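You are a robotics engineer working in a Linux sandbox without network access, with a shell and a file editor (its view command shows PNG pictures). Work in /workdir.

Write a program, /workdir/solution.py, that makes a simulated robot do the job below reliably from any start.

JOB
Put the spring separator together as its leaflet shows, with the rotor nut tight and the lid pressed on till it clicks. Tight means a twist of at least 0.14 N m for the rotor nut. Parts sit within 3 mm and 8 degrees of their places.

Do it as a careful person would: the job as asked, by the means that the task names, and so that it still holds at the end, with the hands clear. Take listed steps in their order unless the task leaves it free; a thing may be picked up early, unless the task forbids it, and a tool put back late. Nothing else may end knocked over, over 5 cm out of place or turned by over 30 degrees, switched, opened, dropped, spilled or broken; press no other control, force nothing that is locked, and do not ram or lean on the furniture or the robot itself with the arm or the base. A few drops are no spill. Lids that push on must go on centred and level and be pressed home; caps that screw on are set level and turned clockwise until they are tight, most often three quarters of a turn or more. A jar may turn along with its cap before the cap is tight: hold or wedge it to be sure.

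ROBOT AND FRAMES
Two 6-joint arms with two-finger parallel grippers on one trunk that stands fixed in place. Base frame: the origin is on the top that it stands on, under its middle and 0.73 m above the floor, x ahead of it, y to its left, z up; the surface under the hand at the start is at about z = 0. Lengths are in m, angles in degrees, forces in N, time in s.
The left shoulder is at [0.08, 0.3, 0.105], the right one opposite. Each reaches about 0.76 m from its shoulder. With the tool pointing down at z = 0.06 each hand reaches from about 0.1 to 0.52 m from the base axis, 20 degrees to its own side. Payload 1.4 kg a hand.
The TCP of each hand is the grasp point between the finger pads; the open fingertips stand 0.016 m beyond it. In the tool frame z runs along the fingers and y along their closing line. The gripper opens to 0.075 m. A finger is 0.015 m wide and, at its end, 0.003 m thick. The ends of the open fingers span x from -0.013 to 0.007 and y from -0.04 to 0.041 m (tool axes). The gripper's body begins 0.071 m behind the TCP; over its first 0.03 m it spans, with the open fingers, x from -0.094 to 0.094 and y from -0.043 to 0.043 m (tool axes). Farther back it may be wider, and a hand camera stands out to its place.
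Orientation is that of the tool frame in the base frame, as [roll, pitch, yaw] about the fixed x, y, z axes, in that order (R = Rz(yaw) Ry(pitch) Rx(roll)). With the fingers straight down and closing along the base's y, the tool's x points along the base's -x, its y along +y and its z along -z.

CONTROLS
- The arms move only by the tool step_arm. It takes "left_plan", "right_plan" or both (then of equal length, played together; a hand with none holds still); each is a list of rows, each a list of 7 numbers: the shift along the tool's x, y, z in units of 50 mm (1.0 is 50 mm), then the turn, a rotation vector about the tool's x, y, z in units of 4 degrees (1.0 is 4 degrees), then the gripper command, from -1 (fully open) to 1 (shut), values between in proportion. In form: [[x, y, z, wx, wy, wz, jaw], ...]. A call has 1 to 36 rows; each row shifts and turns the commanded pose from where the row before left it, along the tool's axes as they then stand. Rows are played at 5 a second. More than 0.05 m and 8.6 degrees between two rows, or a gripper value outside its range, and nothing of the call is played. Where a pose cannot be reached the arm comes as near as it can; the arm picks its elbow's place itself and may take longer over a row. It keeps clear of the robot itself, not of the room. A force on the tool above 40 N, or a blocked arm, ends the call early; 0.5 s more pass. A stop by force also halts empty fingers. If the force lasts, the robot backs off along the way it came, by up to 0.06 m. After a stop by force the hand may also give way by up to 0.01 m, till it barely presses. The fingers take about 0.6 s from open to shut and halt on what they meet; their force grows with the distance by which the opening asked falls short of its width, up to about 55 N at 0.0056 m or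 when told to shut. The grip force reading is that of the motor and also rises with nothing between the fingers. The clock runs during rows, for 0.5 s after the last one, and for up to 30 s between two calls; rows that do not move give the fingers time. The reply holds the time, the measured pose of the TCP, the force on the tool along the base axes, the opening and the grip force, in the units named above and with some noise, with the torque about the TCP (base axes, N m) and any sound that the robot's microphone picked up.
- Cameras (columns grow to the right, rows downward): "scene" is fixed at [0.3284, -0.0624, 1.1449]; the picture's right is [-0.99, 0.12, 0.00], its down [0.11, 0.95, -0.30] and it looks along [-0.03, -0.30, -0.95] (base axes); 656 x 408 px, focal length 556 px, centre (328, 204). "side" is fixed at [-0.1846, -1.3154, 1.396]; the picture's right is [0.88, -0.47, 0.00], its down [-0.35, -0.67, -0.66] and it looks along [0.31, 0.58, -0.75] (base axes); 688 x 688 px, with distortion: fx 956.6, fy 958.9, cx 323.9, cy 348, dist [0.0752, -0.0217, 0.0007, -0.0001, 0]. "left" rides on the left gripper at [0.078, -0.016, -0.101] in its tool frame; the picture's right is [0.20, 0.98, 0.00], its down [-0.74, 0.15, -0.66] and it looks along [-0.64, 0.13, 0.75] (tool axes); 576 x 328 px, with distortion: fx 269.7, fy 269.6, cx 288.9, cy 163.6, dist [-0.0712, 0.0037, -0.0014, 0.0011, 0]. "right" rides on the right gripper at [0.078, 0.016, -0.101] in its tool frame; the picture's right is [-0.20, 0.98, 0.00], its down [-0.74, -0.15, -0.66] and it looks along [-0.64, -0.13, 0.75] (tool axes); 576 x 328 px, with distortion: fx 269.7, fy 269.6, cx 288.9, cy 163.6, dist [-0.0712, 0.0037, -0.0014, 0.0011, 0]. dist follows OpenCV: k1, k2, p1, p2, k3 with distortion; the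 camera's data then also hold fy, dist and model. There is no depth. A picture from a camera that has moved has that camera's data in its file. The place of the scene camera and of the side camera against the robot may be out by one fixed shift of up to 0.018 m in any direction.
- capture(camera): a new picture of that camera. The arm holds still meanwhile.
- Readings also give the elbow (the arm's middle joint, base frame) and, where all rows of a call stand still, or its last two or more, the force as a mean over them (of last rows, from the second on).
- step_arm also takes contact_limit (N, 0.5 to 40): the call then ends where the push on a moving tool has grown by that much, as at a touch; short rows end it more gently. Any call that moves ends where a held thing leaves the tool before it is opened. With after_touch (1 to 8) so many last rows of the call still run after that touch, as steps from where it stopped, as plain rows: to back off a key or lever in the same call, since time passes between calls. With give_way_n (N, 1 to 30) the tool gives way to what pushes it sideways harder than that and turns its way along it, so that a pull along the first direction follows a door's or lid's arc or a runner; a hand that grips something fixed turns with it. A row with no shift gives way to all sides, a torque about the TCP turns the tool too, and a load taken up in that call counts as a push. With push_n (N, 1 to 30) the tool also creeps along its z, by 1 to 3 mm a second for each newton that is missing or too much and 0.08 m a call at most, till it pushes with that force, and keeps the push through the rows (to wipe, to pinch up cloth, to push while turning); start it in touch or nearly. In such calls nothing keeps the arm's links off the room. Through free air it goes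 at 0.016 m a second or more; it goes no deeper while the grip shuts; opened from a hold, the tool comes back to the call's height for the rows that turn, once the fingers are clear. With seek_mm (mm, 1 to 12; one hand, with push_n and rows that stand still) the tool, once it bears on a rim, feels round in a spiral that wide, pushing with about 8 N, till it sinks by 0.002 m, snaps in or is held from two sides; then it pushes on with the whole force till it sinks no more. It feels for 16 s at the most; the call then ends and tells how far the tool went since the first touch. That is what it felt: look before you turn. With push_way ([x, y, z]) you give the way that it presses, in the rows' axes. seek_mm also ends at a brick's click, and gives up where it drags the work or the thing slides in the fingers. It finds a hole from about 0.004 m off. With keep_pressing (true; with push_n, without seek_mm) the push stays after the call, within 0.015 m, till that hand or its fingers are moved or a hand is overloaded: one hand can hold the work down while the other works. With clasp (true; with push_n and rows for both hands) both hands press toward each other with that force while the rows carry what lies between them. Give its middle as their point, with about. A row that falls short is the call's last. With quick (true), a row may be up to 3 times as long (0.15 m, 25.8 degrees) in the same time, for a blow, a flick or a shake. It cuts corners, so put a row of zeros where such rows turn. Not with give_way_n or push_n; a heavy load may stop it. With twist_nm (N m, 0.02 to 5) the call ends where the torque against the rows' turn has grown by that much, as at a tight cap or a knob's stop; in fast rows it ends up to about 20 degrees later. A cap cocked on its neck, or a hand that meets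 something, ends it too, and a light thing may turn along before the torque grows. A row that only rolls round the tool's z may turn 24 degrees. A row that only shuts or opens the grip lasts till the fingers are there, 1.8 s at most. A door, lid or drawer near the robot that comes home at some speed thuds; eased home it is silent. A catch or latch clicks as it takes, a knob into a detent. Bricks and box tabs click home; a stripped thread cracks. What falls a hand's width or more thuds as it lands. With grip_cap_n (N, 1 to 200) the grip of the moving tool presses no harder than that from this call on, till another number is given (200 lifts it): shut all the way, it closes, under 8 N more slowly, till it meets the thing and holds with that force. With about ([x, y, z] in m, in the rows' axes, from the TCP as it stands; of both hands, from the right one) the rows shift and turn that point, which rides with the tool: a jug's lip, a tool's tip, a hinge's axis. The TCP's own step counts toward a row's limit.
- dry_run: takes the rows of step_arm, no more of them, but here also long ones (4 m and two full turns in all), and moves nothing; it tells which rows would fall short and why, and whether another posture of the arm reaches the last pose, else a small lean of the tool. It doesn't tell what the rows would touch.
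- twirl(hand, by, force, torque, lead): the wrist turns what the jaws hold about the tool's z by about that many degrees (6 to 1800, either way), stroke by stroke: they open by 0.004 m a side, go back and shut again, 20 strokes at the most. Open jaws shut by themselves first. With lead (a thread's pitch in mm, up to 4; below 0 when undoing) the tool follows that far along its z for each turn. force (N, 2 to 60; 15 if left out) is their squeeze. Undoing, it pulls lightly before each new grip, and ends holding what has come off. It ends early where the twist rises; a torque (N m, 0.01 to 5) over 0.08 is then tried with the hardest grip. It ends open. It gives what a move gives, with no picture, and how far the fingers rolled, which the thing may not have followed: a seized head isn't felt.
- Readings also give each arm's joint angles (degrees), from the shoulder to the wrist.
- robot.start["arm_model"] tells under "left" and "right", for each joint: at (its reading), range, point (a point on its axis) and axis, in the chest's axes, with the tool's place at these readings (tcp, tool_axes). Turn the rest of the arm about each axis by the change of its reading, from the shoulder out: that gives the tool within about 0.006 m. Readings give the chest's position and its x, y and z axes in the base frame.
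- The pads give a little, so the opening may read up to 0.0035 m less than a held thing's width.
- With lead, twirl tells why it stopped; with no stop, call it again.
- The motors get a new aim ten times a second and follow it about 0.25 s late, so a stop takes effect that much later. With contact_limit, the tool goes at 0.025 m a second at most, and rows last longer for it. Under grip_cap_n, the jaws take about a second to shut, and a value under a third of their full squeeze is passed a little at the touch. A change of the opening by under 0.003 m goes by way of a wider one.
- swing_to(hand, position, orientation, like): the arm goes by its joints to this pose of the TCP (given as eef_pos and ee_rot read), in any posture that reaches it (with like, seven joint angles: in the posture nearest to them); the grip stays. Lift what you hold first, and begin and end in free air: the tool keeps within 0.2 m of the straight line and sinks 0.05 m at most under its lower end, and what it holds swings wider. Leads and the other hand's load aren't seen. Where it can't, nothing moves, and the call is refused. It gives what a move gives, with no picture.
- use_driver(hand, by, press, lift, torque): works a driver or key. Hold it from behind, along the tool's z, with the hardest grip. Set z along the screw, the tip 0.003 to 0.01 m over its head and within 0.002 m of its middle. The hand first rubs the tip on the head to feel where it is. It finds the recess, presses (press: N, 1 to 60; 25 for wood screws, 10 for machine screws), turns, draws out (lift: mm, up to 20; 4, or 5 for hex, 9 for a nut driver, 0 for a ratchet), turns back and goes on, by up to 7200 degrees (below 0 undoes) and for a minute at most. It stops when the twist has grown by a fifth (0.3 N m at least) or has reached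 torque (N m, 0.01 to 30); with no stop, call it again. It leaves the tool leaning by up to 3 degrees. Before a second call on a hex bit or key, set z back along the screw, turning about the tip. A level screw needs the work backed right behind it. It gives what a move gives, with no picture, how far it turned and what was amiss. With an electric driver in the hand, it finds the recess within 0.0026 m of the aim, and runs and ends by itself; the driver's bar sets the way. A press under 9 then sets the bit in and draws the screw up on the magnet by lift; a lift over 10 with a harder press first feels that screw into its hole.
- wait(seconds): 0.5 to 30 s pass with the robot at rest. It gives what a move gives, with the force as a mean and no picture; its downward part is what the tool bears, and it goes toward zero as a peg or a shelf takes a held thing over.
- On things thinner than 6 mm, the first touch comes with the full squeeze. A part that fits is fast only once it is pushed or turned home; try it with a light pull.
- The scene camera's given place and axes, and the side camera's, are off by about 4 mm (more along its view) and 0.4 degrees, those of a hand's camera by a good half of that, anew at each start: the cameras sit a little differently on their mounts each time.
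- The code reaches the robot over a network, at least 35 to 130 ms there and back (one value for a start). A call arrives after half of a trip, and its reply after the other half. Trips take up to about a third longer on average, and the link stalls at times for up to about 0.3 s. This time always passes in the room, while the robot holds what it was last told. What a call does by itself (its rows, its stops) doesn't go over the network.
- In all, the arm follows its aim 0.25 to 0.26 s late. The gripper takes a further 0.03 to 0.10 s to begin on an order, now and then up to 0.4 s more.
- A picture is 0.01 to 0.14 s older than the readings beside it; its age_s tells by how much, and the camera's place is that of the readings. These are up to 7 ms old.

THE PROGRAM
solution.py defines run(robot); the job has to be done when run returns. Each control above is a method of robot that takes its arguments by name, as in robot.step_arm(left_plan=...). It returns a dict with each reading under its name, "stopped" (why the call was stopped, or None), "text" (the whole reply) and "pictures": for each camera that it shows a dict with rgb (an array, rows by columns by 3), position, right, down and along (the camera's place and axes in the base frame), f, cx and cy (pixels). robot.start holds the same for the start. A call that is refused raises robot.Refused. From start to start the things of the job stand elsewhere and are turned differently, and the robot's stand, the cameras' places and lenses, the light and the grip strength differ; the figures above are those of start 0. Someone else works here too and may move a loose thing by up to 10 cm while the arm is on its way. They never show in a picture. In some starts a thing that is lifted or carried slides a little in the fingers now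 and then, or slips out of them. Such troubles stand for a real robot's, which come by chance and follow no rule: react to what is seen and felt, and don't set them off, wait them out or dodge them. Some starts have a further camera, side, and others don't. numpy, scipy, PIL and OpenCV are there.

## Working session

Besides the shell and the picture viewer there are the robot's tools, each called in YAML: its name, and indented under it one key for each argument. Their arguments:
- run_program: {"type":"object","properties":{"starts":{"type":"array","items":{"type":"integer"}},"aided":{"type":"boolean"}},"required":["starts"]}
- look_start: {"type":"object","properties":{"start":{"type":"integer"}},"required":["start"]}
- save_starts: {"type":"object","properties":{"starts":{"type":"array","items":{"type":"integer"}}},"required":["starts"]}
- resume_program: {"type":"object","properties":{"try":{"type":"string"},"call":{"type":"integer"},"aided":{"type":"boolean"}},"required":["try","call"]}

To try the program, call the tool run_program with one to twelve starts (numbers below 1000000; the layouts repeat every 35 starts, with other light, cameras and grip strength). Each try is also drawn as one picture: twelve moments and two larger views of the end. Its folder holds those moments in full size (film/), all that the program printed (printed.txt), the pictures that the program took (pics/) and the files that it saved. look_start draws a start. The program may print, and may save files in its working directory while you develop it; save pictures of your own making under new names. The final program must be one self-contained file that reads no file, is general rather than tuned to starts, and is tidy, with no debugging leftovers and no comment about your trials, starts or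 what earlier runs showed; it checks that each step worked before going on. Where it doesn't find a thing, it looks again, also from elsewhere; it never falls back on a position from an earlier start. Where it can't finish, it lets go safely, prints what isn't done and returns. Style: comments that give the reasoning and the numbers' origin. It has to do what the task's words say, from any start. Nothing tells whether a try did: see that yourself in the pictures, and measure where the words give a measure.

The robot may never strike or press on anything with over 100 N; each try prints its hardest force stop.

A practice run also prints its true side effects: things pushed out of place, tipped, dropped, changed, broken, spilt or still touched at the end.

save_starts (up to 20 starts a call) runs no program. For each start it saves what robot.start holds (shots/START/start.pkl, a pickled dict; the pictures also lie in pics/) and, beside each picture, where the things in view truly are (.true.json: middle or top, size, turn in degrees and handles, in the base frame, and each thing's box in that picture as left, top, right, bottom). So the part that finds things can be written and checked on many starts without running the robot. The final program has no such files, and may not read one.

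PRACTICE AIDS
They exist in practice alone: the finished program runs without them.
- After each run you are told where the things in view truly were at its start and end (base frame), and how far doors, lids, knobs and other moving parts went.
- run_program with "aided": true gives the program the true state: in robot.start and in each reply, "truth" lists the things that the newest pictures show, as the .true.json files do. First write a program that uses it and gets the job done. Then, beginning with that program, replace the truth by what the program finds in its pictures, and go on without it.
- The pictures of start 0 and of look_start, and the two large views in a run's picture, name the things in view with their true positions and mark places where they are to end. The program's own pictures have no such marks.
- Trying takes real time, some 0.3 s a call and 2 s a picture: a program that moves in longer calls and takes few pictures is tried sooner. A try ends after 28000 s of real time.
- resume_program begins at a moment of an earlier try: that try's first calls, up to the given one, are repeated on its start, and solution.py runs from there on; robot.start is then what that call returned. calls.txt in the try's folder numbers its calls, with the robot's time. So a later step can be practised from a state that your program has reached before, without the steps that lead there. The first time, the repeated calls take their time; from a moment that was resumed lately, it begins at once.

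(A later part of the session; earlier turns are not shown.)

```bash
cd /workdir; cat src/p7_plan.py
```

```text
# ---------------------------------------------------------------- getting about

ROOMY = 40     # clearances beyond this are all the same
CRUISE = 72    # a hand travels this high: over the tallest loose part (62), wherever it has been moved to
RISE = 30      # and lifts it this far straight up
SHOVE = 60     # how far the fingers go to push a part out of a corner; the first 14 mm are air
NUT_GAP = 36   # the opening between two strokes: 6 mm a side
CANTS = turn(Z, [0, -12, 12])


class Planner:
    """Finds postures and ways that keep an arm clear of everything known."""

    def __init__(self, world):
        self.world = world

    def scene(self, fitted=(), gone=()):
        """Where everything is, or would be with these parts fitted and those out of the way."""
        places = {thing: (thing.pose, thing.seated) for thing in self.world.things}
        places.update({part: (part.place, True) for part in fitted if not part.seated})
        return {thing: place for thing, place in places.items() if thing not in gone}

    def clearance(self, arm, joints, scene=None, gap=None):
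        """For each posture, the least distance of the arm, load and all, from anything else.

        With a `gap` it is for grasping, once the other arm is home. The table and what is
        assembled are known so well that a fingertip's millimetre from them then counts as 3.5.
        """
        hand = arm.outside() if gap is None else arm.hand(gap)
        links, fixed = arm.link_balls(joints), arm.chain.carriers < 2
        points = np.concatenate([apply(arm.tool(joints), hand[:, :3]), links[:, ~fixed]], 1)
        radii = np.r_[hand[:, 3], arm.chain.radii[~fixed]]
        scale = np.where(radii == 0, 1 if gap is None else 3.5, 1)
        # The table stands in a corner, with walls 380 mm behind the base and 860 mm left of it.
        # Another kit takes up its left end, from about half a metre on, with posts 120 mm tall.
        base = self.world.base
        back, left = (points[..., i] + radii - (base.pose[i, 3] if base.spot else np.inf) for i in (0, 1))
        room = np.min([scale * (points[..., 2] - radii - 125 * (left > 450)), 380 - back, 860 - left], (0, 2), initial=ROOMY)
        for barred in arm.barred:
            room[np.abs(joints - barred)[:, :5].max(1) < 5] = 0
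        # The robot itself: the post, the other arm, and this arm's own foot and upper arm.
        some = (radii > 0) | (np.arange(len(radii)) % 8 == 0)
        other = self.world.other(arm)
        balls = np.vstack([POLE, other.balls(other.joints if gap is None else other.home)[2 * len(FINGER):]])
        balls[len(POLE):, 3] += 12  # the robot itself won't bring its arms closer
        apart = cdist(points[:, some].reshape(-1, 3), balls[:, :3]) - balls[:, 3]
        room = np.minimum(room, (apart.min(1).reshape(len(room), -1) - radii[some]).min(1))
        # It stops a hand 8 mm from its own upper arm, and its plate is solid up to the first joint.
        close = np.flatnonzero((hand[:, 2] < -20) | (np.arange(len(hand)) % 8 == 0))
        own = length(points[:, close, None] - links[:, None, fixed]) - arm.chain.radii[fixed] - radii[close, None]
        room = np.minimum(room, own.min((1, 2)) - 5)
        for foot in (arm.foot, other.foot):
            outside = length(np.maximum(np.abs(points[:, close] - foot) - PLATE, 0)) - radii[close]
            room = np.minimum(room, outside.min(1))
        for thing, (place, seated) in (scene or self.scene()).items():
            padding = radii + 5 * (thing in self.world.leaflets)  # these are seen only from afar
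            shape, local, weight = thing.shape, apply(inverse(place), points), scale ** seated
            within = room[:, None] / weight + padding
            row, column = np.nonzero(np.max([np.abs(local[..., i] - shape.middle[i]) - shape.size[i] / 2
                                             for i in range(3)], 0) < within)
            apart = shape.distance(local[row, column], within[row, column]) - padding[column]
            np.minimum.at(room, row, apart * weight[column])
        return room

    def way(self, arm, goal):
        """The readings, row by row, of a short and clear way to the goal.

        It is the cheapest path over stops above both ends. A leg is checked only once it
        is part of such a path, and then costs the more, the more room it lacks.
        """
        ends, hand = np.array([arm.aim, goal]), arm.outside()
        tools = arm.tool(ends)

        def room(postures):
            lowest = (apply(arm.tool(postures), hand[:, :3])[..., 2] - hand[:, 3]).min(1)
            return np.c_[lowest, self.clearance(arm, postures)]

        def lack(postures):
            far = length(arm.tool(postures)[:, None, :3, 3] - tools[:, :3, 3])
            wanted = (at_ends + far[..., None] * [0.5, 0.3] - 3).min(1).clip(None, [CRUISE, 25])
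            lacking = (wanted - room(postures)).clip(0)
            return np.where(lacking[:, 1] > 0.6 * wanted[:, 1].clip(0), np.inf, lacking @ [0.25, 1])

        at_ends = room(ends)  # near its ends a way can't have much more room than they have
        backed = [shift(far * Z) @ tools for far in (35, 80)] + [tools @ shift(-far * Z) for far in (35, 80)]
        stops = [ends - [0, lift, 0, 0, 0, 0] for lift in (8, 18, 32)] + [arm.joints_for(arm.eased(T)) for T in backed]
        stops += [[(swing, *bend, roll) for swing in (*ends[:, 0], ends[:, 0].mean(), ends[:, 0].mean() / 2)
                   for bend in (DRAWN_IN, UPRIGHT) for roll in ends[:, 5]]]
        stops = np.vstack(stops)
        stops = stops[arm.chain.margin(stops) > 0]
        stops = np.vstack([ends, stops[lack(stops) < 10]])
        costs = 5 + (np.abs(stops[:, None] - stops) * [1, 1, 1, 1, 0.5, 0.2]).max(-1)
        checked = set()
        while True:
            before, route = dijkstra(costs, indices=0, return_predecessors=True)[1], [1]
            if before[1] < 0:
                arm.barred.append(goal)
                raise Setback('there is no clear way for the %s arm' % arm.name)
            while route[0]:
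                route.insert(0, before[route[0]])
            legs = list(zip(route, route[1:]))
            new = [leg for leg in legs if leg not in checked]
            if not new:
                log('way', arm.name, len(checked), len(stops), route, '%.1f' % max(lack(arm.joint_line(stops[a], stops[b], 15)).max() for a, b in legs))
                return np.vstack([arm.joint_line(stops[a], stops[b]) for a, b in legs])
            a, b = new[0]
            costs[a, b] += 20 * lack(arm.joint_line(stops[a], stops[b], 15)).max()
            checked.add((a, b))

    def vantages(self, arm, target, distances, least=20, lean=20):
        """Postures from which the hand's camera has the target between the picture's edge and the fingertips."""
        heading = np.degrees(np.arctan2(*(target - arm.foot)[1::-1]))
        leans = motion([(0, 0, 0, aside, -out, 0) for out in range(60, -lean, -15) for aside in range(-lean, lean + 1, 20)])
        turns = turn(Z, heading) @ leans[:, None] @ turn(Z, np.arange(-120, 121, 20)) @ DOWN
        spots = apply(arm.eye, np.outer(distances, unit(np.array([0, -0.3, 1]))))
        joints = arm.joints_for((shift(target) @ turns[:, :, None] @ shift(-spots)).reshape(-1, 4, 4))
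        joints = joints[arm.chain.margin(joints) > 3]
        eyes, tips = arm.camera(joints, arm.errors)[:, :3, 3], arm.tool(joints)[:, :3, 3]
        joints = joints[(angle_between(unit(eyes - target), Z) < 55) & (tips[:, 2] > CRUISE + TIP)]
        return joints[self.clearance(arm, joints) > least] if len(joints) else joints

    def sight(self, arm, postures, target):
        """For each posture, by how much the camera's line to the target misses the things that stand about."""
        eyes = arm.camera(postures, arm.errors)[:, :3, 3]
        points = (target + (eyes - target)[:, None] * np.linspace(0.1, 0.8, 22)[:, None]).reshape(-1, 3)
        apart = [thing.distance(points).reshape(len(eyes), -1).min(1)
                 for thing in self.world.things if length(thing.middle - target) > 8]
        return np.min(apart, 0, initial=ROOMY)

    def free_spots(self, part, shun=None):
        """Places on the table with room for the part and a hand, the best first. Around the base there is table."""
        world = self.world
        spots = TABLE_GRID[(length(TABLE_GRID - world.base.middle * [1, 1, 0]) < 220) & (TABLE_GRID[:, 0] > 130)]
        astray = [other.let_downs[-1] for other in world.parts if other.let_downs and not other.spot and other is not part]
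        for point in astray + [shun] * (shun is not None):
            spots = spots[length((spots - point)[:, :2]) > 170]
        room = np.full(len(spots), np.inf)
        for thing in world.things:
            if thing is not part:
                points = apply(thing.pose, thing.shape.points[::3])
                room = np.minimum(room, length(spots[:, None, :2] - points[:, :2]).min(1))
                room[thing.distance(spots + 3 * Z) < 0] = 0
        room -= max(20, *part.shape.size / 2)
        merit = np.minimum(room, 60) - 0.15 * np.abs(length(spots - world.main.foot) - 340)
        best = []
        for i in np.argsort(-merit):
            if room[i] > 10 and all(length(spots[i] - other) > 70 for other in best):
                best.append(spots[i])
        return best[:5]

    def free_places(self, part, rests, shun=None):
        """These ways of lying, at those spots."""
        for spot, lies in product(self.free_spots(part, shun), rests):
            middle = apply(lies, part.shape.middle[None])[0] * [1, 1, 0]
            for yaw in range(0, 360, 30) if part.period or abs(lies[2, 2]) < 0.99 else [0]:
                yield shift(spot) @ turn(Z, yaw) @ shift(-middle) @ lies

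    def strokes(self, arm, nut, height, tool):
        """The longest clockwise run of turns, 8 degrees apart, for a hand at `tool` in the frame of the nut on its stud."""
        yaws = np.arange(360, -360, -8)
        joints = arm.joints_for(nut.place @ shift(height * Z) @ turn(Z, yaws) @ tool)
        able = arm.chain.margin(joints) > 1.5
        if able.any():
            able[able] = self.clearance(arm, joints[able], self.scene(gone=[nut]), NUT_GAP) > 2.5
        return max(np.split(yaws, np.flatnonzero(~able)), key=len)[1:]

    def ease(self, part, scene):
        """The least cost of just picking the part up."""
        cost = np.inf
        for arm in self.world.arms:
            if cost > 30:
                cost = min(cost, Station(self, arm, part, scene, part.pose).carry()[0])
        return cost

    def stopover(self, part, places, goal, limit=np.inf):
        """The errand to the best of these places for going on to the goal; None if both together cost over the limit."""
        best, now, main = (limit, None), self.scene(), goal.arm
        stops = [Station(self, main, part, goal.scene, place) for place in places]
        for arm in (main, self.world.other(main)):
            here, untried, handover = Station(self, arm, part, now, part.pose), list(stops), 30 * (arm is not main)
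            least = here.carry()[0] + handover + 8  # a gain of under 8 isn't worth the search
            for _ in stops[:30]:
                stop = min(untried, key=lambda stop: stop.bounds(goal).min())
                untried.remove(stop)
                if least + stop.bounds(goal).min() < best[0] and least + stop.carry(goal)[0] < best[0]:
                    cost, hold = here.carry(Station(self, arm, part, now, stop.place, leave=True))
                    cost += handover + stop.carry(goal)[0]
                    if cost < best[0]:
                        best = cost, Errand(arm, part, hold, stop.place)
        log('errand', part.name, '%.0f' % best[0])
        return best[1]

    def errand(self, part, direct=True, shun=None):
        """The best next move for a part, or None.

        Where no grasp serves both ends, the part is set down on the way, better placed or turned.
        """
        main, gate = self.world.main, part is self.world.gate
        then = self.scene(fitted=self.world.parts[:self.world.parts.index(part)])
        seat, toppled = Station(self, main, part, then), part.pose[2, 2] < 0.9 and not gate
        cost, hold = np.inf, None
        if direct and not toppled:
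            cost, hold = Station(self, main, part, self.scene(), part.pose).carry(seat)
        errand = hold and Errand(main, part, hold, None)
        if cost > 45:
            places = self.free_places(part, part.rests[:1 + gate], shun)  # on edge, the gate offers its broad faces
            errand = self.stopover(part, places, seat, cost - 15) or errand  # 15 for the risk of handling it twice
        upright = toppled and not errand and list(self.free_places(part, part.rests[:1]))
        if upright:  # to get there, it must first lie on its side and point a handy way
            righted = Station(self, main, part, then, upright[0], leave=True)
            errand = self.stopover(part, self.free_places(part, part.rests[1:2], shun), righted)
        return errand

    def shove(self, part):
        """For a flat part that no grasp reaches: how to push it, with shut fingers, to where one does; or None."""
        world, arm, scene = self.world, self.world.main, self.scene()
        points = apply(part.pose, part.shape.points)
        if points[:, 2].max() > 30:
            return None  # it would topple
        sole = points[points[:, 2] < points[:, 2].min() + 1.5].mean(0) * [1, 1, 0]
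        leans = motion([(0, 0, 0, x, y, 0) for x in range(-30, 31, 15) for y in range(-30, 31, 15)])
        turns = (leans[:, None] @ turn(Z, range(0, 360, 30)) @ DOWN).reshape(-1, 4, 4) @ shift([-TIP_MIDDLE, 0, -TIP])
        best = np.inf, None
        for way in turn(Z, range(0, 360, 30))[:, :3, 0]:
            places = shift(np.outer([15, 30, SHOVE - 14], way)) @ part.pose
            swept = apply(places, part.shape.points[::4]).reshape(-1, 3)
            if world.overlaps(part, places[-1]) or any(
                    thing.distance(swept).min() < 2 for thing in world.things if thing is not part):
                continue
            tools = shift(sole + way * (((points - sole) @ way).min() - 14) + 5.5 * Z) @ turns
            joints = arm.joints_for(np.stack([arm.drawn_back(tools), tools, shift(SHOVE * way) @ tools], 1))
            able = arm.chain.margin(joints).min(1) > 3
            if able.any():
                room = np.min([self.clearance(arm, joints[able, i], self.scene(gone=[part] * (i == 2)), 0)
                               for i in range(3)], 0)
                cost = 200 / max(room.max(), 1) + Station(self, arm, part, scene, places[-1]).carry()[0]
                if room.max() > 4 and cost < best[0]:
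                    best = cost, Shove(arm, part, tools[able][room.argmax()], SHOVE * way)
        log('shove', part.name, best[0], best[1] and best[1].by)
        return best[1]

    def next_move(self, part):
        """What to do next so as to fit this part, and without shutting in a later one."""
        parts = self.world.parts
        loose = [other for other in parts if other.spot and not other.seated and other is not part]
        first, direct = part, not part.spot.propped  # laid flat first, its tilt is known
        for other in loose:
            rest = [thing for thing in loose if thing is not other]
            in_seat = part.shape.distance(apply(inverse(part.place) @ other.pose, other.shape.points)).min() < 4
            afterwards = self.ease(other, self.scene([part], rest))
            if in_seat or afterwards > 25 and afterwards > self.ease(other, self.scene(gone=rest + [part])) + 6:
                first, direct = other, False
                break
        errand = self.errand(first, direct) or self.shove(first)
        if errand:
            return errand
        # Loose parts may be in the hand's way: move the one whose absence helps most, or else the nearest.
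        others = [other for other in loose + [part] if other is not first]
        if self.ease(first, self.scene(gone=others)) + 10 < self.ease(first, self.scene()):
            blocker = min(others, key=lambda other: (round(min(self.ease(first, self.scene(gone=[other])), 99) / 10),
                                                     length(other.middle - first.middle)))
            errand = self.errand(blocker, False, shun=first.middle)
        errand = errand or not direct and self.errand(part)
        if not errand:
            first.lost(first.pose)  # perhaps it was seen wrongly
            for arm in self.world.arms:
                arm.barred.clear()
            raise Setback('there is no way to grasp the ' + first.name)
        return errand


class Hold(NamedTuple):
    grasp: Grasp
    turned: np.ndarray  # the turn of the part that makes no difference
    gap: float          # how far to open


class Errand(NamedTuple):
    arm: Arm
    part: Part
    hold: Hold
    stop: np.ndarray  # where to set it down; None for its seat


class Shove(NamedTuple):
    arm: Arm
    part: Part
    tool: np.ndarray  # where the hand begins
    by: np.ndarray


class Station:
    """The ways in which an arm can hold a part at one place: by each grasp, at each turn that makes no difference."""

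    def __init__(self, planner, arm, part, scene, stop=None, grasps=None, leave=False):
        """`stop` is where the part lies, or where the hand is to `leave` it; None stands for its seat."""
        place, rise = (part.place, part.over) if stop is None else (stop, RISE)
        lying = abs(place[2, 2]) < 0.5
        if stop is None:
            slants, dislike = part.slants, 5
        elif leave:
            slants, dislike = part.tips[int(lying)], 1
        else:  # a lying part may be picked up with the hand canted; the pads set it square
            slants, dislike = CANTS if lying and part.spot and stop is part.pose else SQUARE, 3
        self.planner, self.arm = planner, arm
        self.place, self.scene = place, {thing: where for thing, where in scene.items() if thing is not part}
        self.grasps, self.known = grasps or part.grasps, {}
        self.own = np.array([grasp.cost for grasp in self.grasps])
        self.turns = (part.turns[:, None] @ slants).reshape(-1, 4, 4)
        if leave:  # tipped, it still just touches the table
            lowest = apply(place @ self.turns, part.shape.points)[..., 2].min(1)
            self.turns = inverse(place) @ shift(np.outer(lowest[0] - lowest, Z)) @ place @ self.turns
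        tools = place @ self.turns @ np.array([grasp.pose for grasp in self.grasps])[:, None]
        self.rough = np.full(tools.shape[:2], np.inf)      # the costs, but for clearance
        self.joints = np.zeros(tools.shape[:2] + (5, 6))   # at the part, drawn back from it, and with it lifted
        # Fingers that point down, more or less, stay off the table and can get there.
        hand = arm.hand(self.grasps[0].width)
        able = tools[..., 2, 2] < -0.4
        able[able] = (tools[able][:, 2] @ np.c_[hand[:, :3], np.ones(len(hand))].T - hand[:, 3]).min(1) > 0.7
        if able.any():  # a part that is already held gets more leeway than was planned with
            able[able] = arm.chain.margin(arm.joints_for(tools[able])) > (-6 if arm.load else -2)
        if able.any():
            tools = tools[able][:, None]
            drawn = arm.eased(tools @ shift(np.outer([0, 0.4, 1], -BACK * Z)), TIP * Z)
            lifted = arm.eased(shift(np.outer([0.4, 1], rise * Z)) @ tools, (inverse(tools) @ place)[..., :3, 3])
            stops = np.concatenate([drawn, lifted], 1)
            self.joints[able] = arm.joints_for(stops)
            margin = arm.chain.margin(self.joints[able]).min(1)
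            tipped = length(twist_of(inverse(tools) @ stops[:, [0, -1]])[..., 3:])
            awkward = 0.1 * angle_between(tools[:, 0, :3, 2], -Z) + 0.3 * np.abs(90 - angle_between(tools[:, 0, :3, 1], Z))
            self.rough[able] = np.where(margin > 1, 40 / np.clip(margin, 3, 20) + awkward + tipped @ [3, 1], np.inf)
        self.rough += np.tile(dislike * length(twist_of(slants)[:, 3:]), len(part.turns))
        self.least = self.rough.min(1) + 3  # what each grasp costs here at least

    def best(self, index):
        """The least cost of one grasp here, clearance included, and the hold that has it."""
        if index not in self.known:
            grasp, best = self.grasps[index], (np.inf, None)
            for play, extra in ((16, 0), (8, 8)):  # a narrow opening asks for a surer aim
                gap, able = min(grasp.width + play, WIDEST), np.flatnonzero(self.rough[index] + extra + 3 < best[0])
                room = np.full(len(able), np.inf)
                for stops in self.joints[index].swapaxes(0, 1):
                    if len(able):
                        room = np.minimum(room, self.planner.clearance(self.arm, stops[able], self.scene, gap))
                        able, room = able[room > 2.5], room[room > 2.5]
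                costs = self.rough[index, able] + extra + 60 / np.minimum(room, 20)
                if costs.min(initial=np.inf) < best[0]:
                    best = costs.min(), Hold(grasp, self.turns[able[costs.argmin()]], gap)
            self.known[index], self.least[index] = best, best[0]
        return self.known[index]

    def bounds(self, goal=None):
        """For each grasp, the least that it can cost to take the part from here (to the goal)."""
        return self.own + self.least + (goal.least if goal else 0)

    def carry(self, goal=None):
        """The least cost of taking the part from here (to the goal), and the hold for it."""
        bounds, best = self.bounds(goal), (np.inf, None)
        for index in np.argsort(bounds):
            if bounds[index] >= best[0] - 3:
                break
            cost = self.own[index] + (goal.best(index)[0] if goal else 0)
            if cost < best[0] and cost + self.best(index)[0] < best[0]:
                best = cost + self.best(index)[0], self.best(index)[1]
        return best
```

```bash
cd /workdir; cat src/p8_work.py | head -420
```

```text
# ---------------------------------------------------------------- the work

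# After a miss, the aim moves by these mm along the tool's x and y; x first, which the camera judges worse.
RETRIES = np.array([(0, 0, 0), (1.2, 0, 0), (-1.2, 0, 0), (0, 1.2, 0), (0, -1.2, 0), (2.6, 0, 0), (-2.6, 0, 0)])
TIGHT = 0.32  # N m as read: the job's 0.14, the wrist's own friction (up to 0.12), and some to spare
# The job takes about 20 steps. It is given up after so many steps, or setbacks, or a third as many alike.
STEPS, PATIENCE = 100, 21


class Insertion:
    """Small moves of a held part at its seat. Heights are those of its foot over the seat."""

    def __init__(self, world, arm, turned):
        self.world, self.arm, self.part, self.turned = world, arm, arm.load, turned
        self.aside = np.zeros(3)

    @property
    def seat(self):
        return shift(self.aside) @ self.part.place @ self.turned

    @property
    def offset(self):
        """How the part lies to its seat: x, y, its height, and its turns."""
        return twist_of(inverse(self.seat) @ self.arm.pose @ self.arm.grip)

    @property
    def height(self):
        return self.offset[2]

    def joints(self, height, offsets=np.zeros(6)):
        arm = self.arm
        return arm.joints_for(arm.eased(self.seat @ shift(height * Z) @ motion(offsets) @ inverse(arm.grip)))

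    def note(self, what):
        arm = self.arm
        log('   ' + what, self.offset, 'F', arm.force, 'M', arm.torque, 'lag', arm.joints - arm.aim, 'open %.1f' % arm.opening)

    def look(self):
        view = self.world.look(self.arm)
        self.world.follow_load(view)
        return view

    def hover(self, height):
        """Go to this height; gives how far to the side the part then is."""
        self.arm.play(self.arm.joint_line(self.arm.aim, self.joints(height), 6))
        self.note('hover %.1f' % height)
        return length(self.offset[:2])

    def centre(self, entry, retry):
        """Bring the part onto its mark, just over an entry. The joints stick and slip, so it takes a few goes."""
        self.aside = length(retry) * unit(self.arm.pose[:3, :3] @ retry * [1, 1, 0])
        self.hover(entry + 7)
        self.look()
        for height in (3.5, 2, 1.5, 1.5, 1.5, 1.5):
            if self.hover(entry + height) < 0.5 and height < 3:
                return

    def rub(self, height, radius, rows=36):
        """Readings that spiral out to this radius and back. A rim that is twisted meanwhile slips more easily."""
        t = np.linspace(0, 1, rows + 1)[1:]
        swell, phase = radius * np.minimum(1.2 * t, 6 - 6 * t), 2 * np.pi * rows / 9 * t
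        path = self.joints(height, np.c_[swell * np.cos(phase), swell * np.sin(phase), np.zeros((rows, 3)),
                                         self.part.twist * np.sin(phase / 2)])
        return path[(self.arm.chain.margin(path) > 0) | (t == 1)]

    def press(self, force):
        """Push straight down with about this force."""
        self.arm.play([self.joints(self.height) + self.arm.springs(-force * Z)] * 2, free=False)
        self.note('press %.1f' % force)

    def enter(self, entry):
        """Get the part past an entry. A command 4 mm too deep presses with 2.5 N."""
        for retry in RETRIES:
            self.centre(entry, retry)
            for rubbing in (False, True):
                if rubbing:
                    self.arm.play(self.rub(self.height - 2, 2), free=False)
                self.arm.play([self.joints(entry - 4.5)] * 2, free=False)
                self.note('rubbed' if rubbing else 'down')
                if self.height < entry - 2.5:
                    return
        raise Setback('the %s does not go in' % self.part.name)

    def bed(self):
        """Take the part down to its seat, and rub it where it sticks."""
        self.arm.play(self.arm.joint_line(self.arm.aim, self.joints(-1.5), 3), free=False)
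        for force in (2.5, 4, 7):
            self.press(force)
            if self.height < 2:
                return
            self.arm.play(self.rub(self.height - force, force / 2, 18), free=False)
        if self.height > 4:  # any less may be the part's droop in the fingers: the camera will tell
            raise Setback('the %s sticks on its way in' % self.part.name)

    def slot(self, entry):
        """Lower the gate into the chute.

        Under 1 N on the overhanging chute tips the loose drum, and the arm can't feel that little. So
        the blade goes down by short steps, and the camera tells whether the chute went down with it.
        """
        drum = self.part.carrier
        for retry in RETRIES:
            self.centre(entry, retry)
            level, seat = drum.pose, self.seat
            for depth in (1, 2.5, 4, 5.5):
                self.arm.play(self.rub(entry - depth, 1.5, 18) if depth < 2 else self.joints(entry - depth))
                seen = self.look().fits[drum]
                self.note('slot %.1f' % depth); log('   drum', twist_of(inverse(level) @ drum.pose))
                if not seen or angle_between(level[:3, 2], drum.pose[:3, 2]) > 2.5:
                    break
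                if self.height < entry - 3.5:
                    for height in (entry - 8, 5, 1.5):  # let go any higher, it may tip out
                        self.hover(height)
                    return
            self.arm.line(self.arm.eased(seat @ shift((entry + 7) * Z) @ inverse(self.arm.grip)))
            self.world.search_seat(self.world.view(self.arm), drum)
            if not drum.in_place:
                break
        raise Setback('the gate does not go in')

    def catch(self):
        """Tells whether the nut rests on its thread, some 5 mm up. Upside down, it drops right over the stud."""
        for _ in range(3):
            self.press(2.5)
        return self.height > 1.5

    def stroke(self, first, last):
        """Turn the nut clockwise between these angles, under a light push; tells whether it came tight.

        On a tight nut the pads slip at about 0.5 N m, and soon roll off it. The robot's own stop on twist
        can't tell that from the joints' friction, so the twist is read after every short turn.
        """
        arm, yaw, step = self.arm, first, 24
        while yaw - step >= last:
            yaw -= step
            self.turned = turn(Z, yaw)
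            path = self.joints(self.height, np.outer([2, 1, 0], np.eye(6)[5] * step / 3))
            arm.play(path + arm.springs(-2.5 * Z), free=False)
            self.note('twist %.0f' % yaw)
            if arm.torque[2] > TIGHT and step < 24:
                return True
            step = 3 if arm.torque[2] > 0.19 else 24  # a rise is tested by slow turns
        return False

    def click(self):
        """Press the lid ever harder until it clicks, at 11 to 14 N; tells whether it did."""
        for force in (5, 9, 12, 15, 18, 22, 27):
            self.press(force)
            if 'snap' in self.arm.heard or 'click' in self.arm.heard:
                return True
        return False


class Fitter:
    def __init__(self, robot):
        self.world = World(robot)
        self.planner = Planner(self.world)
        self.calibrated = set()

    # ------------------------------------------------------------ looking

    def travel(self, arm, joints):
        """Go to a posture. After a brisk stop the links swing for a second, which the readings don't show."""
        for _ in range(2):  # a row that starts at a joint's end may fall a little short
            way = np.vstack([arm.aim, self.planner.way(arm, joints)])
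            if arm.play(np.vstack([way[1:-1], joints + np.outer([0.5, 0.2, 0.05, 0, 0, 0, 0], way[-2] - joints)])):
                return
            if arm.reply['stopped']:
                break
        arm.barred.append(joints)
        raise Setback('the %s arm was stopped on its way' % arm.name)

    def park(self, arm):
        if np.abs(arm.joints - arm.home).max() > 5:
            self.travel(arm, arm.home)

    def choose_homes(self):
        """Each arm waits swung outward, as far as the wall lets it."""
        for arm in self.world.arms:
            outward = np.sign(arm.foot[1]) * arm.chain.signs[0]
            homes = np.array([[70 * outward, *UPRIGHT, 0], [35 * outward, *UPRIGHT, 0], [0, *DRAWN_IN, 0]])
            arm.home = homes[self.planner.clearance(arm, homes).argmax()]

    def take_stock(self):
        world = self.world
        for camera in world.cameras:
            world.look(camera, world.robot.start['pictures'][camera.name], search=True)
        for arm in world.arms:
            arm.play(arm.joint_line(arm.aim, arm.aim - [0, 20, 0, 0, 0, 0]))  # up, from whatever it starts beside

    def inspect(self, arm, point, distances=(220, 260), apart=0, along=0 * Z):
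        """Look at a point from a near posture with a free view; if it can be,
        `apart` degrees from the present one and `along` a line."""
        self.park(self.world.other(arm))
        postures = self.planner.vantages(arm, point, distances)
        if not len(postures):
            postures = self.planner.vantages(arm, point, (190, 240, 320), 12, 40)
        if not len(postures):
            raise Setback('the %s hand gets no view of %s' % (arm.name, point.round()))
        far = np.abs(postures - arm.joints).max(1)
        costs = far + 500 * (far < apart) + 8 * np.maximum(12 - self.planner.sight(arm, postures, point), 0)
        costs -= 400 * np.abs(unit(arm.camera(postures, arm.errors)[:, :3, 3] - point) @ along)
        self.travel(arm, postures[costs.argmin()])
        return self.world.look(arm, search=True)

    def examine(self, arm, part):
        """Get the arm's own camera to see a part, from up to three sides; else it isn't where it was thought to be."""
        try:
            for apart in (0, 40, 60):
                if part.spot and arm not in part.spot.seen_by:
                    self.inspect(arm, part.middle, apart=apart)
        finally:
            if part.spot and arm not in part.spot.seen_by:
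                part.lost(part.pose)

    def overlook(self, swing=None):
        """Look from above, with the arms at home or the main one drawn in and swung elsewhere."""
        world = self.world
        self.park(world.other(world.main))
        self.park(world.main) if swing is None else self.travel(world.main, np.r_[swing, DRAWN_IN, 0])
        for camera in world.cameras:
            world.look(camera, search=True)

    def find(self, thing):
        """Look for a thing from above, with the arm aside one way and another; then at its seat; then all over."""
        world, thing.sought = self.world, True
        for swing in (None, 0, 50):
            self.overlook(swing)
            if not thing.spot and not swing and thing in world.parts and thing.carrier.seated and thing.let_downs:
                if world.search_seat(self.inspect(world.main, apply(thing.place, thing.shape.middle[None])[0]), thing):
                    thing.seated = thing is world.nut or thing.in_place and thing is not world.lid
            if thing.spot:
                return
        points = [np.array([x, y, 20.0]) for x in (200, 380) for y in range(-550, 200, 150)]
        for point in thing.let_downs[-1:] + points:
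            arm = min(world.arms, key=lambda arm: length(arm.foot - point))
            self.park(world.other(arm))
            if len(self.planner.vantages(arm, point * [1, 1, 0], (280, 340))):
                self.inspect(arm, point * [1, 1, 0], (280, 340))
            if thing.spot:
                return
        del thing.let_downs[:-1]  # it may be at one of those places after all
        raise Setback('the %s is nowhere to be seen' % thing.name)

    def calibrate(self, arm, thing):
        """Look at a thing from postures that differ as much as they can: this shows the arm's errors."""
        self.park(self.world.other(arm))
        postures = self.planner.vantages(arm, thing.middle, (210, 250), 35)
        if len(postures):
            chosen = [np.abs(postures - arm.joints).max(1).argmin()]
            for _ in range(6):
                chosen.append(length((postures[:, None] - postures[chosen]) * [1, 1, 1, 1, 1, 0.5]).min(1).argmax())
            for joints in sorted(postures[chosen], key=lambda joints: joints[5]):
                self.travel(arm, joints)
                self.world.look(arm, mark=thing)
        self.calibrated.add(arm)

    def verify(self, part, view=None):
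        """Make sure that a part lies in its seat; where it doesn't, it has to be fitted again."""
        world = self.world
        if view and view.fits.get(part) and part.in_place and part is not world.gate:
            return
        # One view says little about depth, so a doubt is settled by more. The gate's lean shows only edge on.
        middle = apply(part.place, part.shape.middle[None])[0]
        distances, along = ((180, 220), part.place[:3, 1]) if part is world.gate else ((220, 260), 0 * Z)
        for apart in (15, 30, 50):
            view = self.inspect(world.main, middle, distances, apart, along)
            seen = view.fits.get(part) or world.search_seat(view, part)
            log('verify', part.name, bool(seen), part.offset)
            if seen and part.in_place:
                return
        # A nut that is still on its stud is never pulled at, only screwed on further; a leaning gate is squared.
        part.slack = part.loose
        part.seated = part is world.nut or part is world.gate and part.in_place
        if not seen:
            part.lost(part.place)
        raise Setback('the %s is not in its seat' % part.name)

    # ------------------------------------------------------------ handling

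    def grasp(self, arm, part, hold):
        def tool():
            return part.pose @ hold.turned @ hold.grasp.pose

        self.park(self.world.other(arm))
        planned, arm.gap = tool(), hold.gap
        self.travel(arm, arm.joints_for(arm.drawn_back(planned)))
        # A last look: the part or a neighbour may have been moved meanwhile.
        seen = self.world.look(arm, search=True).fits.get(part)
        if not part.spot or length((tool() - planned)[:3, 3]) > 6:
            raise Setback('the %s is not where it was' % part.name)
        if not seen and not part.spot.doubted:
            part.spot.doubted = True
            part.spot.seen_by.discard(arm)
            raise Setback('the %s wants a second look' % part.name)
        if self.planner.clearance(arm, arm.joints_for(tool())[None], self.planner.scene(gone=[part]), hold.gap)[0] < 1:
            raise Setback('something is in the way of the hand')
        arm.close_in(tool())
        off = twist_of(inverse(arm.pose) @ tool())
        if length(off[:3]) > 3.5:
            arm.barred.append(arm.joints_for(tool()))
            arm.draw_back()
            raise Setback('the hand does not get to the ' + part.name)
        arm.shut()
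        log('shut', off, arm.opening, twist_of(inverse(arm.pose) @ tool()))
        if abs(arm.opening - hold.grasp.width + 1.5) > 4:  # the pads give by up to 3.5 mm
            arm.open()
            arm.draw_back()
            part.spot.seen_by.discard(arm)
            raise Setback('the fingers missed the ' + part.name)
        # The pads centre the part and square it up; along them it stays where it was.
        arm.take(part, motion(off * [1, 0, 1, 0, 1, 0]) @ inverse(hold.grasp.pose))
        part.spot = None

    def lift(self, arm):
        for rider in self.world.parts:
            if rider.carrier is arm.load and rider.seated:
                rider.lost(rider.pose)
        arm.line(arm.eased(shift(RISE * Z) @ arm.told))
        self.world.follow_load(self.world.look(arm))

    def shove(self, arm, part, tool, by):
        """Push a part along the table; it has to be found anew."""
        self.park(self.world.other(arm))
        arm.gap, before = 0, part.middle
        self.travel(arm, arm.joints_for(arm.drawn_back(tool)))
        self.world.look(arm, search=True)
        if part.spot and length(part.middle - before) < 6:
            tool = shift((part.middle - before) * [1, 1, 0]) @ tool
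            arm.close_in(tool)
            if length((tool - arm.pose)[:3, 3]) < 3.5:
                arm.line(shift(by) @ arm.told)
                part.lost(shift(0.8 * by) @ part.pose)
            else:
                arm.barred.append(arm.joints_for(tool))
            arm.draw_back()

    def holding(self, arm, stop=None):
        """The cost of bringing the load, as it is held, to a stop or its seat; and the hold for that."""
        grasp = Grasp(inverse(arm.grip), arm.opening, 0)
        return Station(self.planner, arm, arm.load, self.planner.scene(), stop, [grasp], leave=stop is not None).carry()

    def bring(self, arm, stop=None):
        """Carry the load to just over a stop or its seat; gives the turn of it that suits the arm best there."""
        for _ in range(3):
            hold = self.holding(arm, stop)[1]
            if not hold:
                break
            arm.gap = hold.gap
            over = shift(arm.load.over * Z) @ arm.load.place if stop is None else shift(RISE * Z) @ stop
            self.travel(arm, arm.joints_for(arm.eased(over @ hold.turned @ hold.grasp.pose)))
            self.world.follow_load(self.world.look(arm))
            slid = twist_of(arm.grip @ hold.grasp.pose)
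            if length(slid[:3]) < 3 and length(slid[3:]) < 4:
                return hold.turned
        raise Setback('the %s cannot be put there as it is held' % arm.load.name)

    def release(self, arm, spot):
        part = arm.load
        arm.open()
        part.spot = spot
        arm.draw_back()
        return self.world.look(arm)

    def put_down(self, arm, place):
        held = place @ self.bring(arm, place)
        arm.settle(shift(5 * Z) @ held @ inverse(arm.grip), 2)
        arm.line(shift(-7 * Z) @ arm.told, free=False)
        self.release(arm, Spot(place, STANDING * [0.07, 0.07, 1, 1, 1, 0.05]))

    def set_aside(self, arm):
        """Put the load down wherever it can be as it is held; if need be tilted, or from a little way up."""
        part = arm.load
        tilted = part.shape.resting(arm.pose @ arm.grip)
        level = part.rests[-1] if tilted[2, 2] < -0.9 else part.rests[0]
        for lies, drop in [*product([level], (0, 4, 8)), *product([tilted], (0, 10, 25))]:
            places = self.planner.free_places(part, [shift(drop * Z) @ lies])
            cost, place = min(((self.holding(arm, place)[0], place) for place in places),
                              key=lambda pair: pair[0], default=(np.inf, None))
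            if cost < np.inf:
                self.put_down(arm, place)
                if drop or lies is tilted:
                    part.lost(place)
                return
        raise Setback('there is no place to put the %s down' % part.name)

    # ------------------------------------------------------------ fitting

    def insert(self, arm):
        part, world = arm.load, self.world
        job = Insertion(world, arm, self.bring(arm))
        # The nut goes on near the start of a stroke, leaving room for its twist.
        yaws = self.planner.strokes(arm, part, 6, inverse(arm.grip))[3:] if part is world.nut else ()
        if len(yaws):
            job.turned = turn(Z, yaws[0])
        try:
            job.hover(part.over)
            for entry in part.entries:
                (job.slot if part is world.gate else job.enter)(entry)
            if not part.slack:
                job.bed()
        except Setback:
            if arm.load:
                job.hover(part.over)
            raise
        if part is world.nut and part.let_downs and not job.catch():  # after a fall, pictures hardly tell
            job.hover(part.over)
            arm.take(part, arm.grip @ part.rests[2])
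            raise Setback('the nut is upside down')
        if len(yaws):  # the first stroke starts the thread while the nut is still held level
            job.stroke(yaws[0], yaws[-1])
        if part is world.lid:
            if not job.click():
                job.hover(part.over)
                raise Setback('the lid does not click')
            part.slack = None
        log('seated', part.name, job.offset)
        part.seated = True
        place = part.place @ shift(np.clip(job.height, 0, 7) * (part is world.nut) * Z)
        view = self.release(arm, Spot(place, SLOTTED if part is world.gate else SEATED, part.pivot))
```

```bash
cd /workdir; cat src/p8_work.py | tail -n +421; cat src/p9_debug.py
```

```text
        log('released', part.name, part.offset)
        self.verify(part, view)

    def tighten(self, arm, nut):
        """Screw the nut down, stroke by stroke. The thread takes about five turns."""
        # One height serves all strokes, as the pads are longer than the nut's travel.
        grasps = [grasp for grasp in nut.grasps if grasp.cost == 0 and grasp.pose[2, 2] < -0.85]
        runs = [self.planner.strokes(arm, nut, 2, grasp.pose) for grasp in grasps]
        grasp, yaws = max(zip(grasps, runs), key=lambda pair: len(pair[1]) + 50 * -pair[0].pose[2, 2])
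        if len(yaws) < 5:
            raise Setback('the arm cannot turn the nut')
        log('tighten', yaws[0], yaws[-1], grasp.pose[2, 2])
        tools = nut.place @ shift(2 * Z) @ turn(Z, yaws) @ grasp.pose
        self.park(self.world.other(arm))
        arm.gap = NUT_GAP
        self.travel(arm, arm.joints_for(arm.drawn_back(tools[0])))
        for _ in range(3600 // (yaws[0] - yaws[-1])):
            arm.settle(tools[0], 1.5)
            arm.shut()
            if abs(arm.opening - grasp.width + 1.5) > 4:
                arm.open()
                break
            arm.take(nut, inverse(grasp.pose))
            if Insertion(self.world, arm, turn(Z, yaws[0])).stroke(yaws[0], yaws[-1]):
                nut.slack = None
            arm.open()
            if not nut.slack:
                break
            arm.play(arm.joints_for(tools[length((tools - arm.pose)[:, :3, 0]).argmin()::-1]))
        arm.draw_back()
        nut.spot = Spot(nut.place, SEATED * [1, 1, 3, 1, 1, 1])
        view = self.world.look(arm)
        log('tightened', twist_of(inverse(nut.place) @ nut.pose))
        self.verify(nut, view)
        if nut.slack:
            raise Setback('the nut does not come tight')

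    def square(self, arm, gate):
        """Stand the gate upright in its slot, by a pinch of its broad faces."""
        pinches = [grasp for grasp in gate.grasps if grasp.width < 12]
        for limit in (3.5, 5, 6):  # a lean is measured to a degree or two; each pinch risks a little
            if length(gate.offset[3:]) < limit:
                gate.slack = None
                return
            hold = limit < 6 and Station(self.planner, arm, gate, self.planner.scene(), gate.place, pinches).carry()[1]
            log('square', gate.offset, hold and (hold.gap, hold.grasp.pose[2, 2]))
            if hold:
                arm.gap, tool = hold.gap, hold.turned @ hold.grasp.pose
                self.travel(arm, arm.joints_for(arm.drawn_back(gate.place @ tool)))
                self.world.look(arm)
                arm.close_in(gate.place @ tool)
                arm.shut()
                log('pinched', arm.opening, twist_of(inverse(arm.pose) @ gate.place @ tool))
                arm.open()
                arm.draw_back()
                gate.spot = Spot(gate.place, SLOTTED, gate.pivot)
                self.verify(gate)
        gate.seated = False
        raise Setback('the gate leans in its slot')

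    def carry_out(self, move):
        """Do a planned move, once the arm has seen the part with its own camera."""
        arm, part = move[:2]
        log('ERRAND', arm.name, part.name, *(['shove>'] if isinstance(move, Shove) else ['seat' if move.stop is None else (move.stop[:3, 3].round(), round(move.stop[2, 1], 1)), 'w', move.hold.grasp.width, 'gap', move.hold.gap, 'down %.2f' % -(part.pose @ move.hold.turned @ move.hold.grasp.pose)[2, 2], 'cam %.0f' % (move.hold.grasp.pose @ arm.eye)[2, 3]]), 't', arm.reply['t'])
        if arm not in self.calibrated:
            self.calibrate(arm, part)
        elif arm not in part.spot.seen_by:
            self.examine(arm, part)
        elif isinstance(move, Shove):
            self.shove(*move)
        else:
            self.grasp(arm, part, move.hold)
            self.lift(arm)
            self.insert(arm) if move.stop is None else self.put_down(arm, move.stop)
            arm.barred.clear()

    def advance(self):
        """Take the next step that is wanting; tells whether there was one."""
        world = self.world
        for arm in world.arms:
            if arm.load:
                self.set_aside(arm)
        if not world.base.spot:
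            self.find(world.base)
        if world.main not in self.calibrated:
            self.choose_homes()
            if len(world.things) < 11:
                self.overlook()
            self.calibrate(world.main, world.base)
        for part in world.parts:
            if part.seated and not part.in_place and part not in (world.rotor, world.nut):
                self.verify(part)
        part = next((part for part in world.parts if part.slack or not part.seated), None)
        if not part:
            view = self.inspect(world.main, world.drum.middle)  # a last look at all that shows from outside
            for part in (world.cup, world.drum, world.gate, world.lid, world.hopper):
                self.verify(part, view)
            return False
        # Whatever has gone astray is looked for first, lest something be put down on it.
        missing = [thing for thing in [world.rest] + world.parts if not thing.spot and (thing is part or not thing.sought)]
        if missing:
            self.find(missing[-1])
        elif part.seated:
            (self.tighten if part is world.nut else self.square)(world.main, part)
        else:
            self.carry_out(self.planner.next_move(part))
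        return True

    def leave(self):
        """Put down what is still held, take the hands away, and tell what isn't done."""
        world = self.world
        for arm in 2 * sorted(world.arms, key=lambda arm: not arm.load):  # one may be in the other's way at first
            arm.barred.clear()
            try:
                if arm.load:
                    self.set_aside(arm)
                self.park(arm)
            except (Setback, world.robot.Refused) as setback:
                print('Setback:', setback)
        wanting = [part.name for part in world.parts if part.slack or not part.seated]
        print('Not fitted: ' + ', '.join(wanting) if wanting else 'The separator is put together.')


def main(robot, fitter=None):
    if not fitter:
        fitter = Fitter(robot)
        fitter.take_stock()
    setbacks = []
    for _ in range(STEPS):
        checkpoint(fitter)
        try:
            if not fitter.advance():
                break
        except (Setback, robot.Refused) as setback:
            log('SETBACK', setback)
            print('Setback:', setback)
            setbacks.append(str(setback))
            if len(setbacks) == PATIENCE or setbacks.count(str(setback)) == PATIENCE // 3:
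                break
    fitter.leave()

# DEBUG
import pickle, time, traceback, sys, types, io
np.set_printoptions(linewidth=200, suppress=True, precision=2)
VERBOSE = True
RESUME = None
LOG = []
def log(*a):
    if VERBOSE: LOG.append(' '.join(map(str, a)))
    if VERBOSE == 2: print(LOG[-1])

def extra(r):
    return {k: v for k, v in r.items() if k not in ('t', 'stopped', 'text', 'pictures', 'truth', 'taken', 'stops so far') and not k.startswith('chest') and not any(k.startswith(s + t) for s in ('left', 'right') for t in ('_', ' joints'))} or ''

def truth(r, *names):
    return [(t['name'][-5:], np.round(1000 * np.array(t['centre'])), t['yaw'], t['tilt']) for t in r.get('truth', []) if t['name'] in names]

class Recorder:
    def __init__(s, robot):
        s.robot, s.start, s.Refused, s.calls = robot, robot.start, robot.Refused, []
    def __getattr__(s, name):
        if name.startswith('__'): raise AttributeError(name)
        def call(**k):
            if len(s.calls) > 900: raise RuntimeError('too long')
            try:
                r = getattr(s.robot, name)(**k)
            except s.Refused as e:
                s.calls.append((name, k, str(e))); raise
            c = dict(r); c['pictures'] = {n: {**p, 'rgb': cv2.imencode('.png', p['rgb'])[1]} for n, p in r.get('pictures', {}).items()}
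            s.calls.append((name, k, c))
            if name == 'capture': log('[%d]' % len(s.calls))
            return r
        return call
    def save(s):
        with open('log.txt', 'w') as f: f.write('\n'.join(LOG) + '\n')
        with open('rec.pkl', 'wb') as f: pickle.dump((dict(s.start), s.calls), f)
        with open('states.pkl', 'wb') as f: pickle.dump(STATES, f)
        with open('ckpt.pkl', 'wb') as f: pickle.dump(CKPT, f)

STATES, CKPT = {}, {}
_view = World.view
def _spy(w, rig, picture=None):
    v = _view(w, rig, picture)
    if hasattr(w.robot, 'calls'):
        everything = [w.base, w.rest] + w.leaflets + w.parts
        STATES[len(w.robot.calls)] = dict(errors=[r.errors.copy() for r in w.arms + w.cameras], poses=[t.spot and (t.pose.copy(), t.seated) for t in everything],
            arms=[(a.joints, a.opening, a.load and everything.index(a.load), a.grip) for a in w.arms])
    return v
World.view = _spy

def _shared(w):
    out = {'robot': w.robot}
    for i, t in enumerate([w.base, w.rest] + w.leaflets + w.parts):
        out['shape%d' % i] = t.shape
        if t in w.parts: out['grasps%d' % i] = t.grasps
    return out

def checkpoint(fitter):
    w = fitter.world
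    if not hasattr(w.robot, 'calls'): return
    ids = {id(v): k for k, v in _shared(w).items()}
    class P(pickle.Pickler):
        def persistent_id(s, o):
            if isinstance(o, type) and globals().get(o.__name__) is o and o.__module__ == Fitter.__module__: return 'class:' + o.__name__
            return ids.get(id(o))
    replies = [a.reply for a in w.arms]
    for a in w.arms: a.reply = {k: v for k, v in a.reply.items() if k != 'pictures'}
    f = io.BytesIO()
    try: P(f).dump(fitter)
    except Exception as e: log('ckpt failed', e)
    CKPT[len(w.robot.calls)] = f.getvalue(); log('CKPT', len(w.robot.calls))

def restore(folder, n, robot):
    start = pickle.load(open(folder + '/rec.pkl', 'rb'))[0]
    w = World(types.SimpleNamespace(start=start)); w.robot = robot; shared = _shared(w)
    class U(pickle.Unpickler):
        def persistent_load(s, k): return globals()[k[6:]] if k.startswith('class:') else shared[k]
    f = U(io.BytesIO(pickle.load(open(folder + '/ckpt.pkl', 'rb'))[n])).load()
    for a, b in zip(f.world.parts, w.parts):
        for k in ('tips', 'rests', 'slants', 'entries', 'over', 'twist'): setattr(a, k, getattr(b, k))
    Spot.vague = False
    return f, start

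def run(robot):
    robot = Recorder(robot); t0 = time.time(), time.process_time()
    try:
        fitter = None
        if RESUME:
            fitter, robot.start = restore(*RESUME, robot)
            robot.calls = [('skip', {}, '')] * RESUME[1]
        main(robot, fitter)
    except Exception:
        log(traceback.format_exc()); print(traceback.format_exc()[-600:])
    print('calls', len(robot.calls), 'real %.0f cpu %.0f' % (time.time() - t0[0], time.process_time() - t0[1]))
    robot.save()
```

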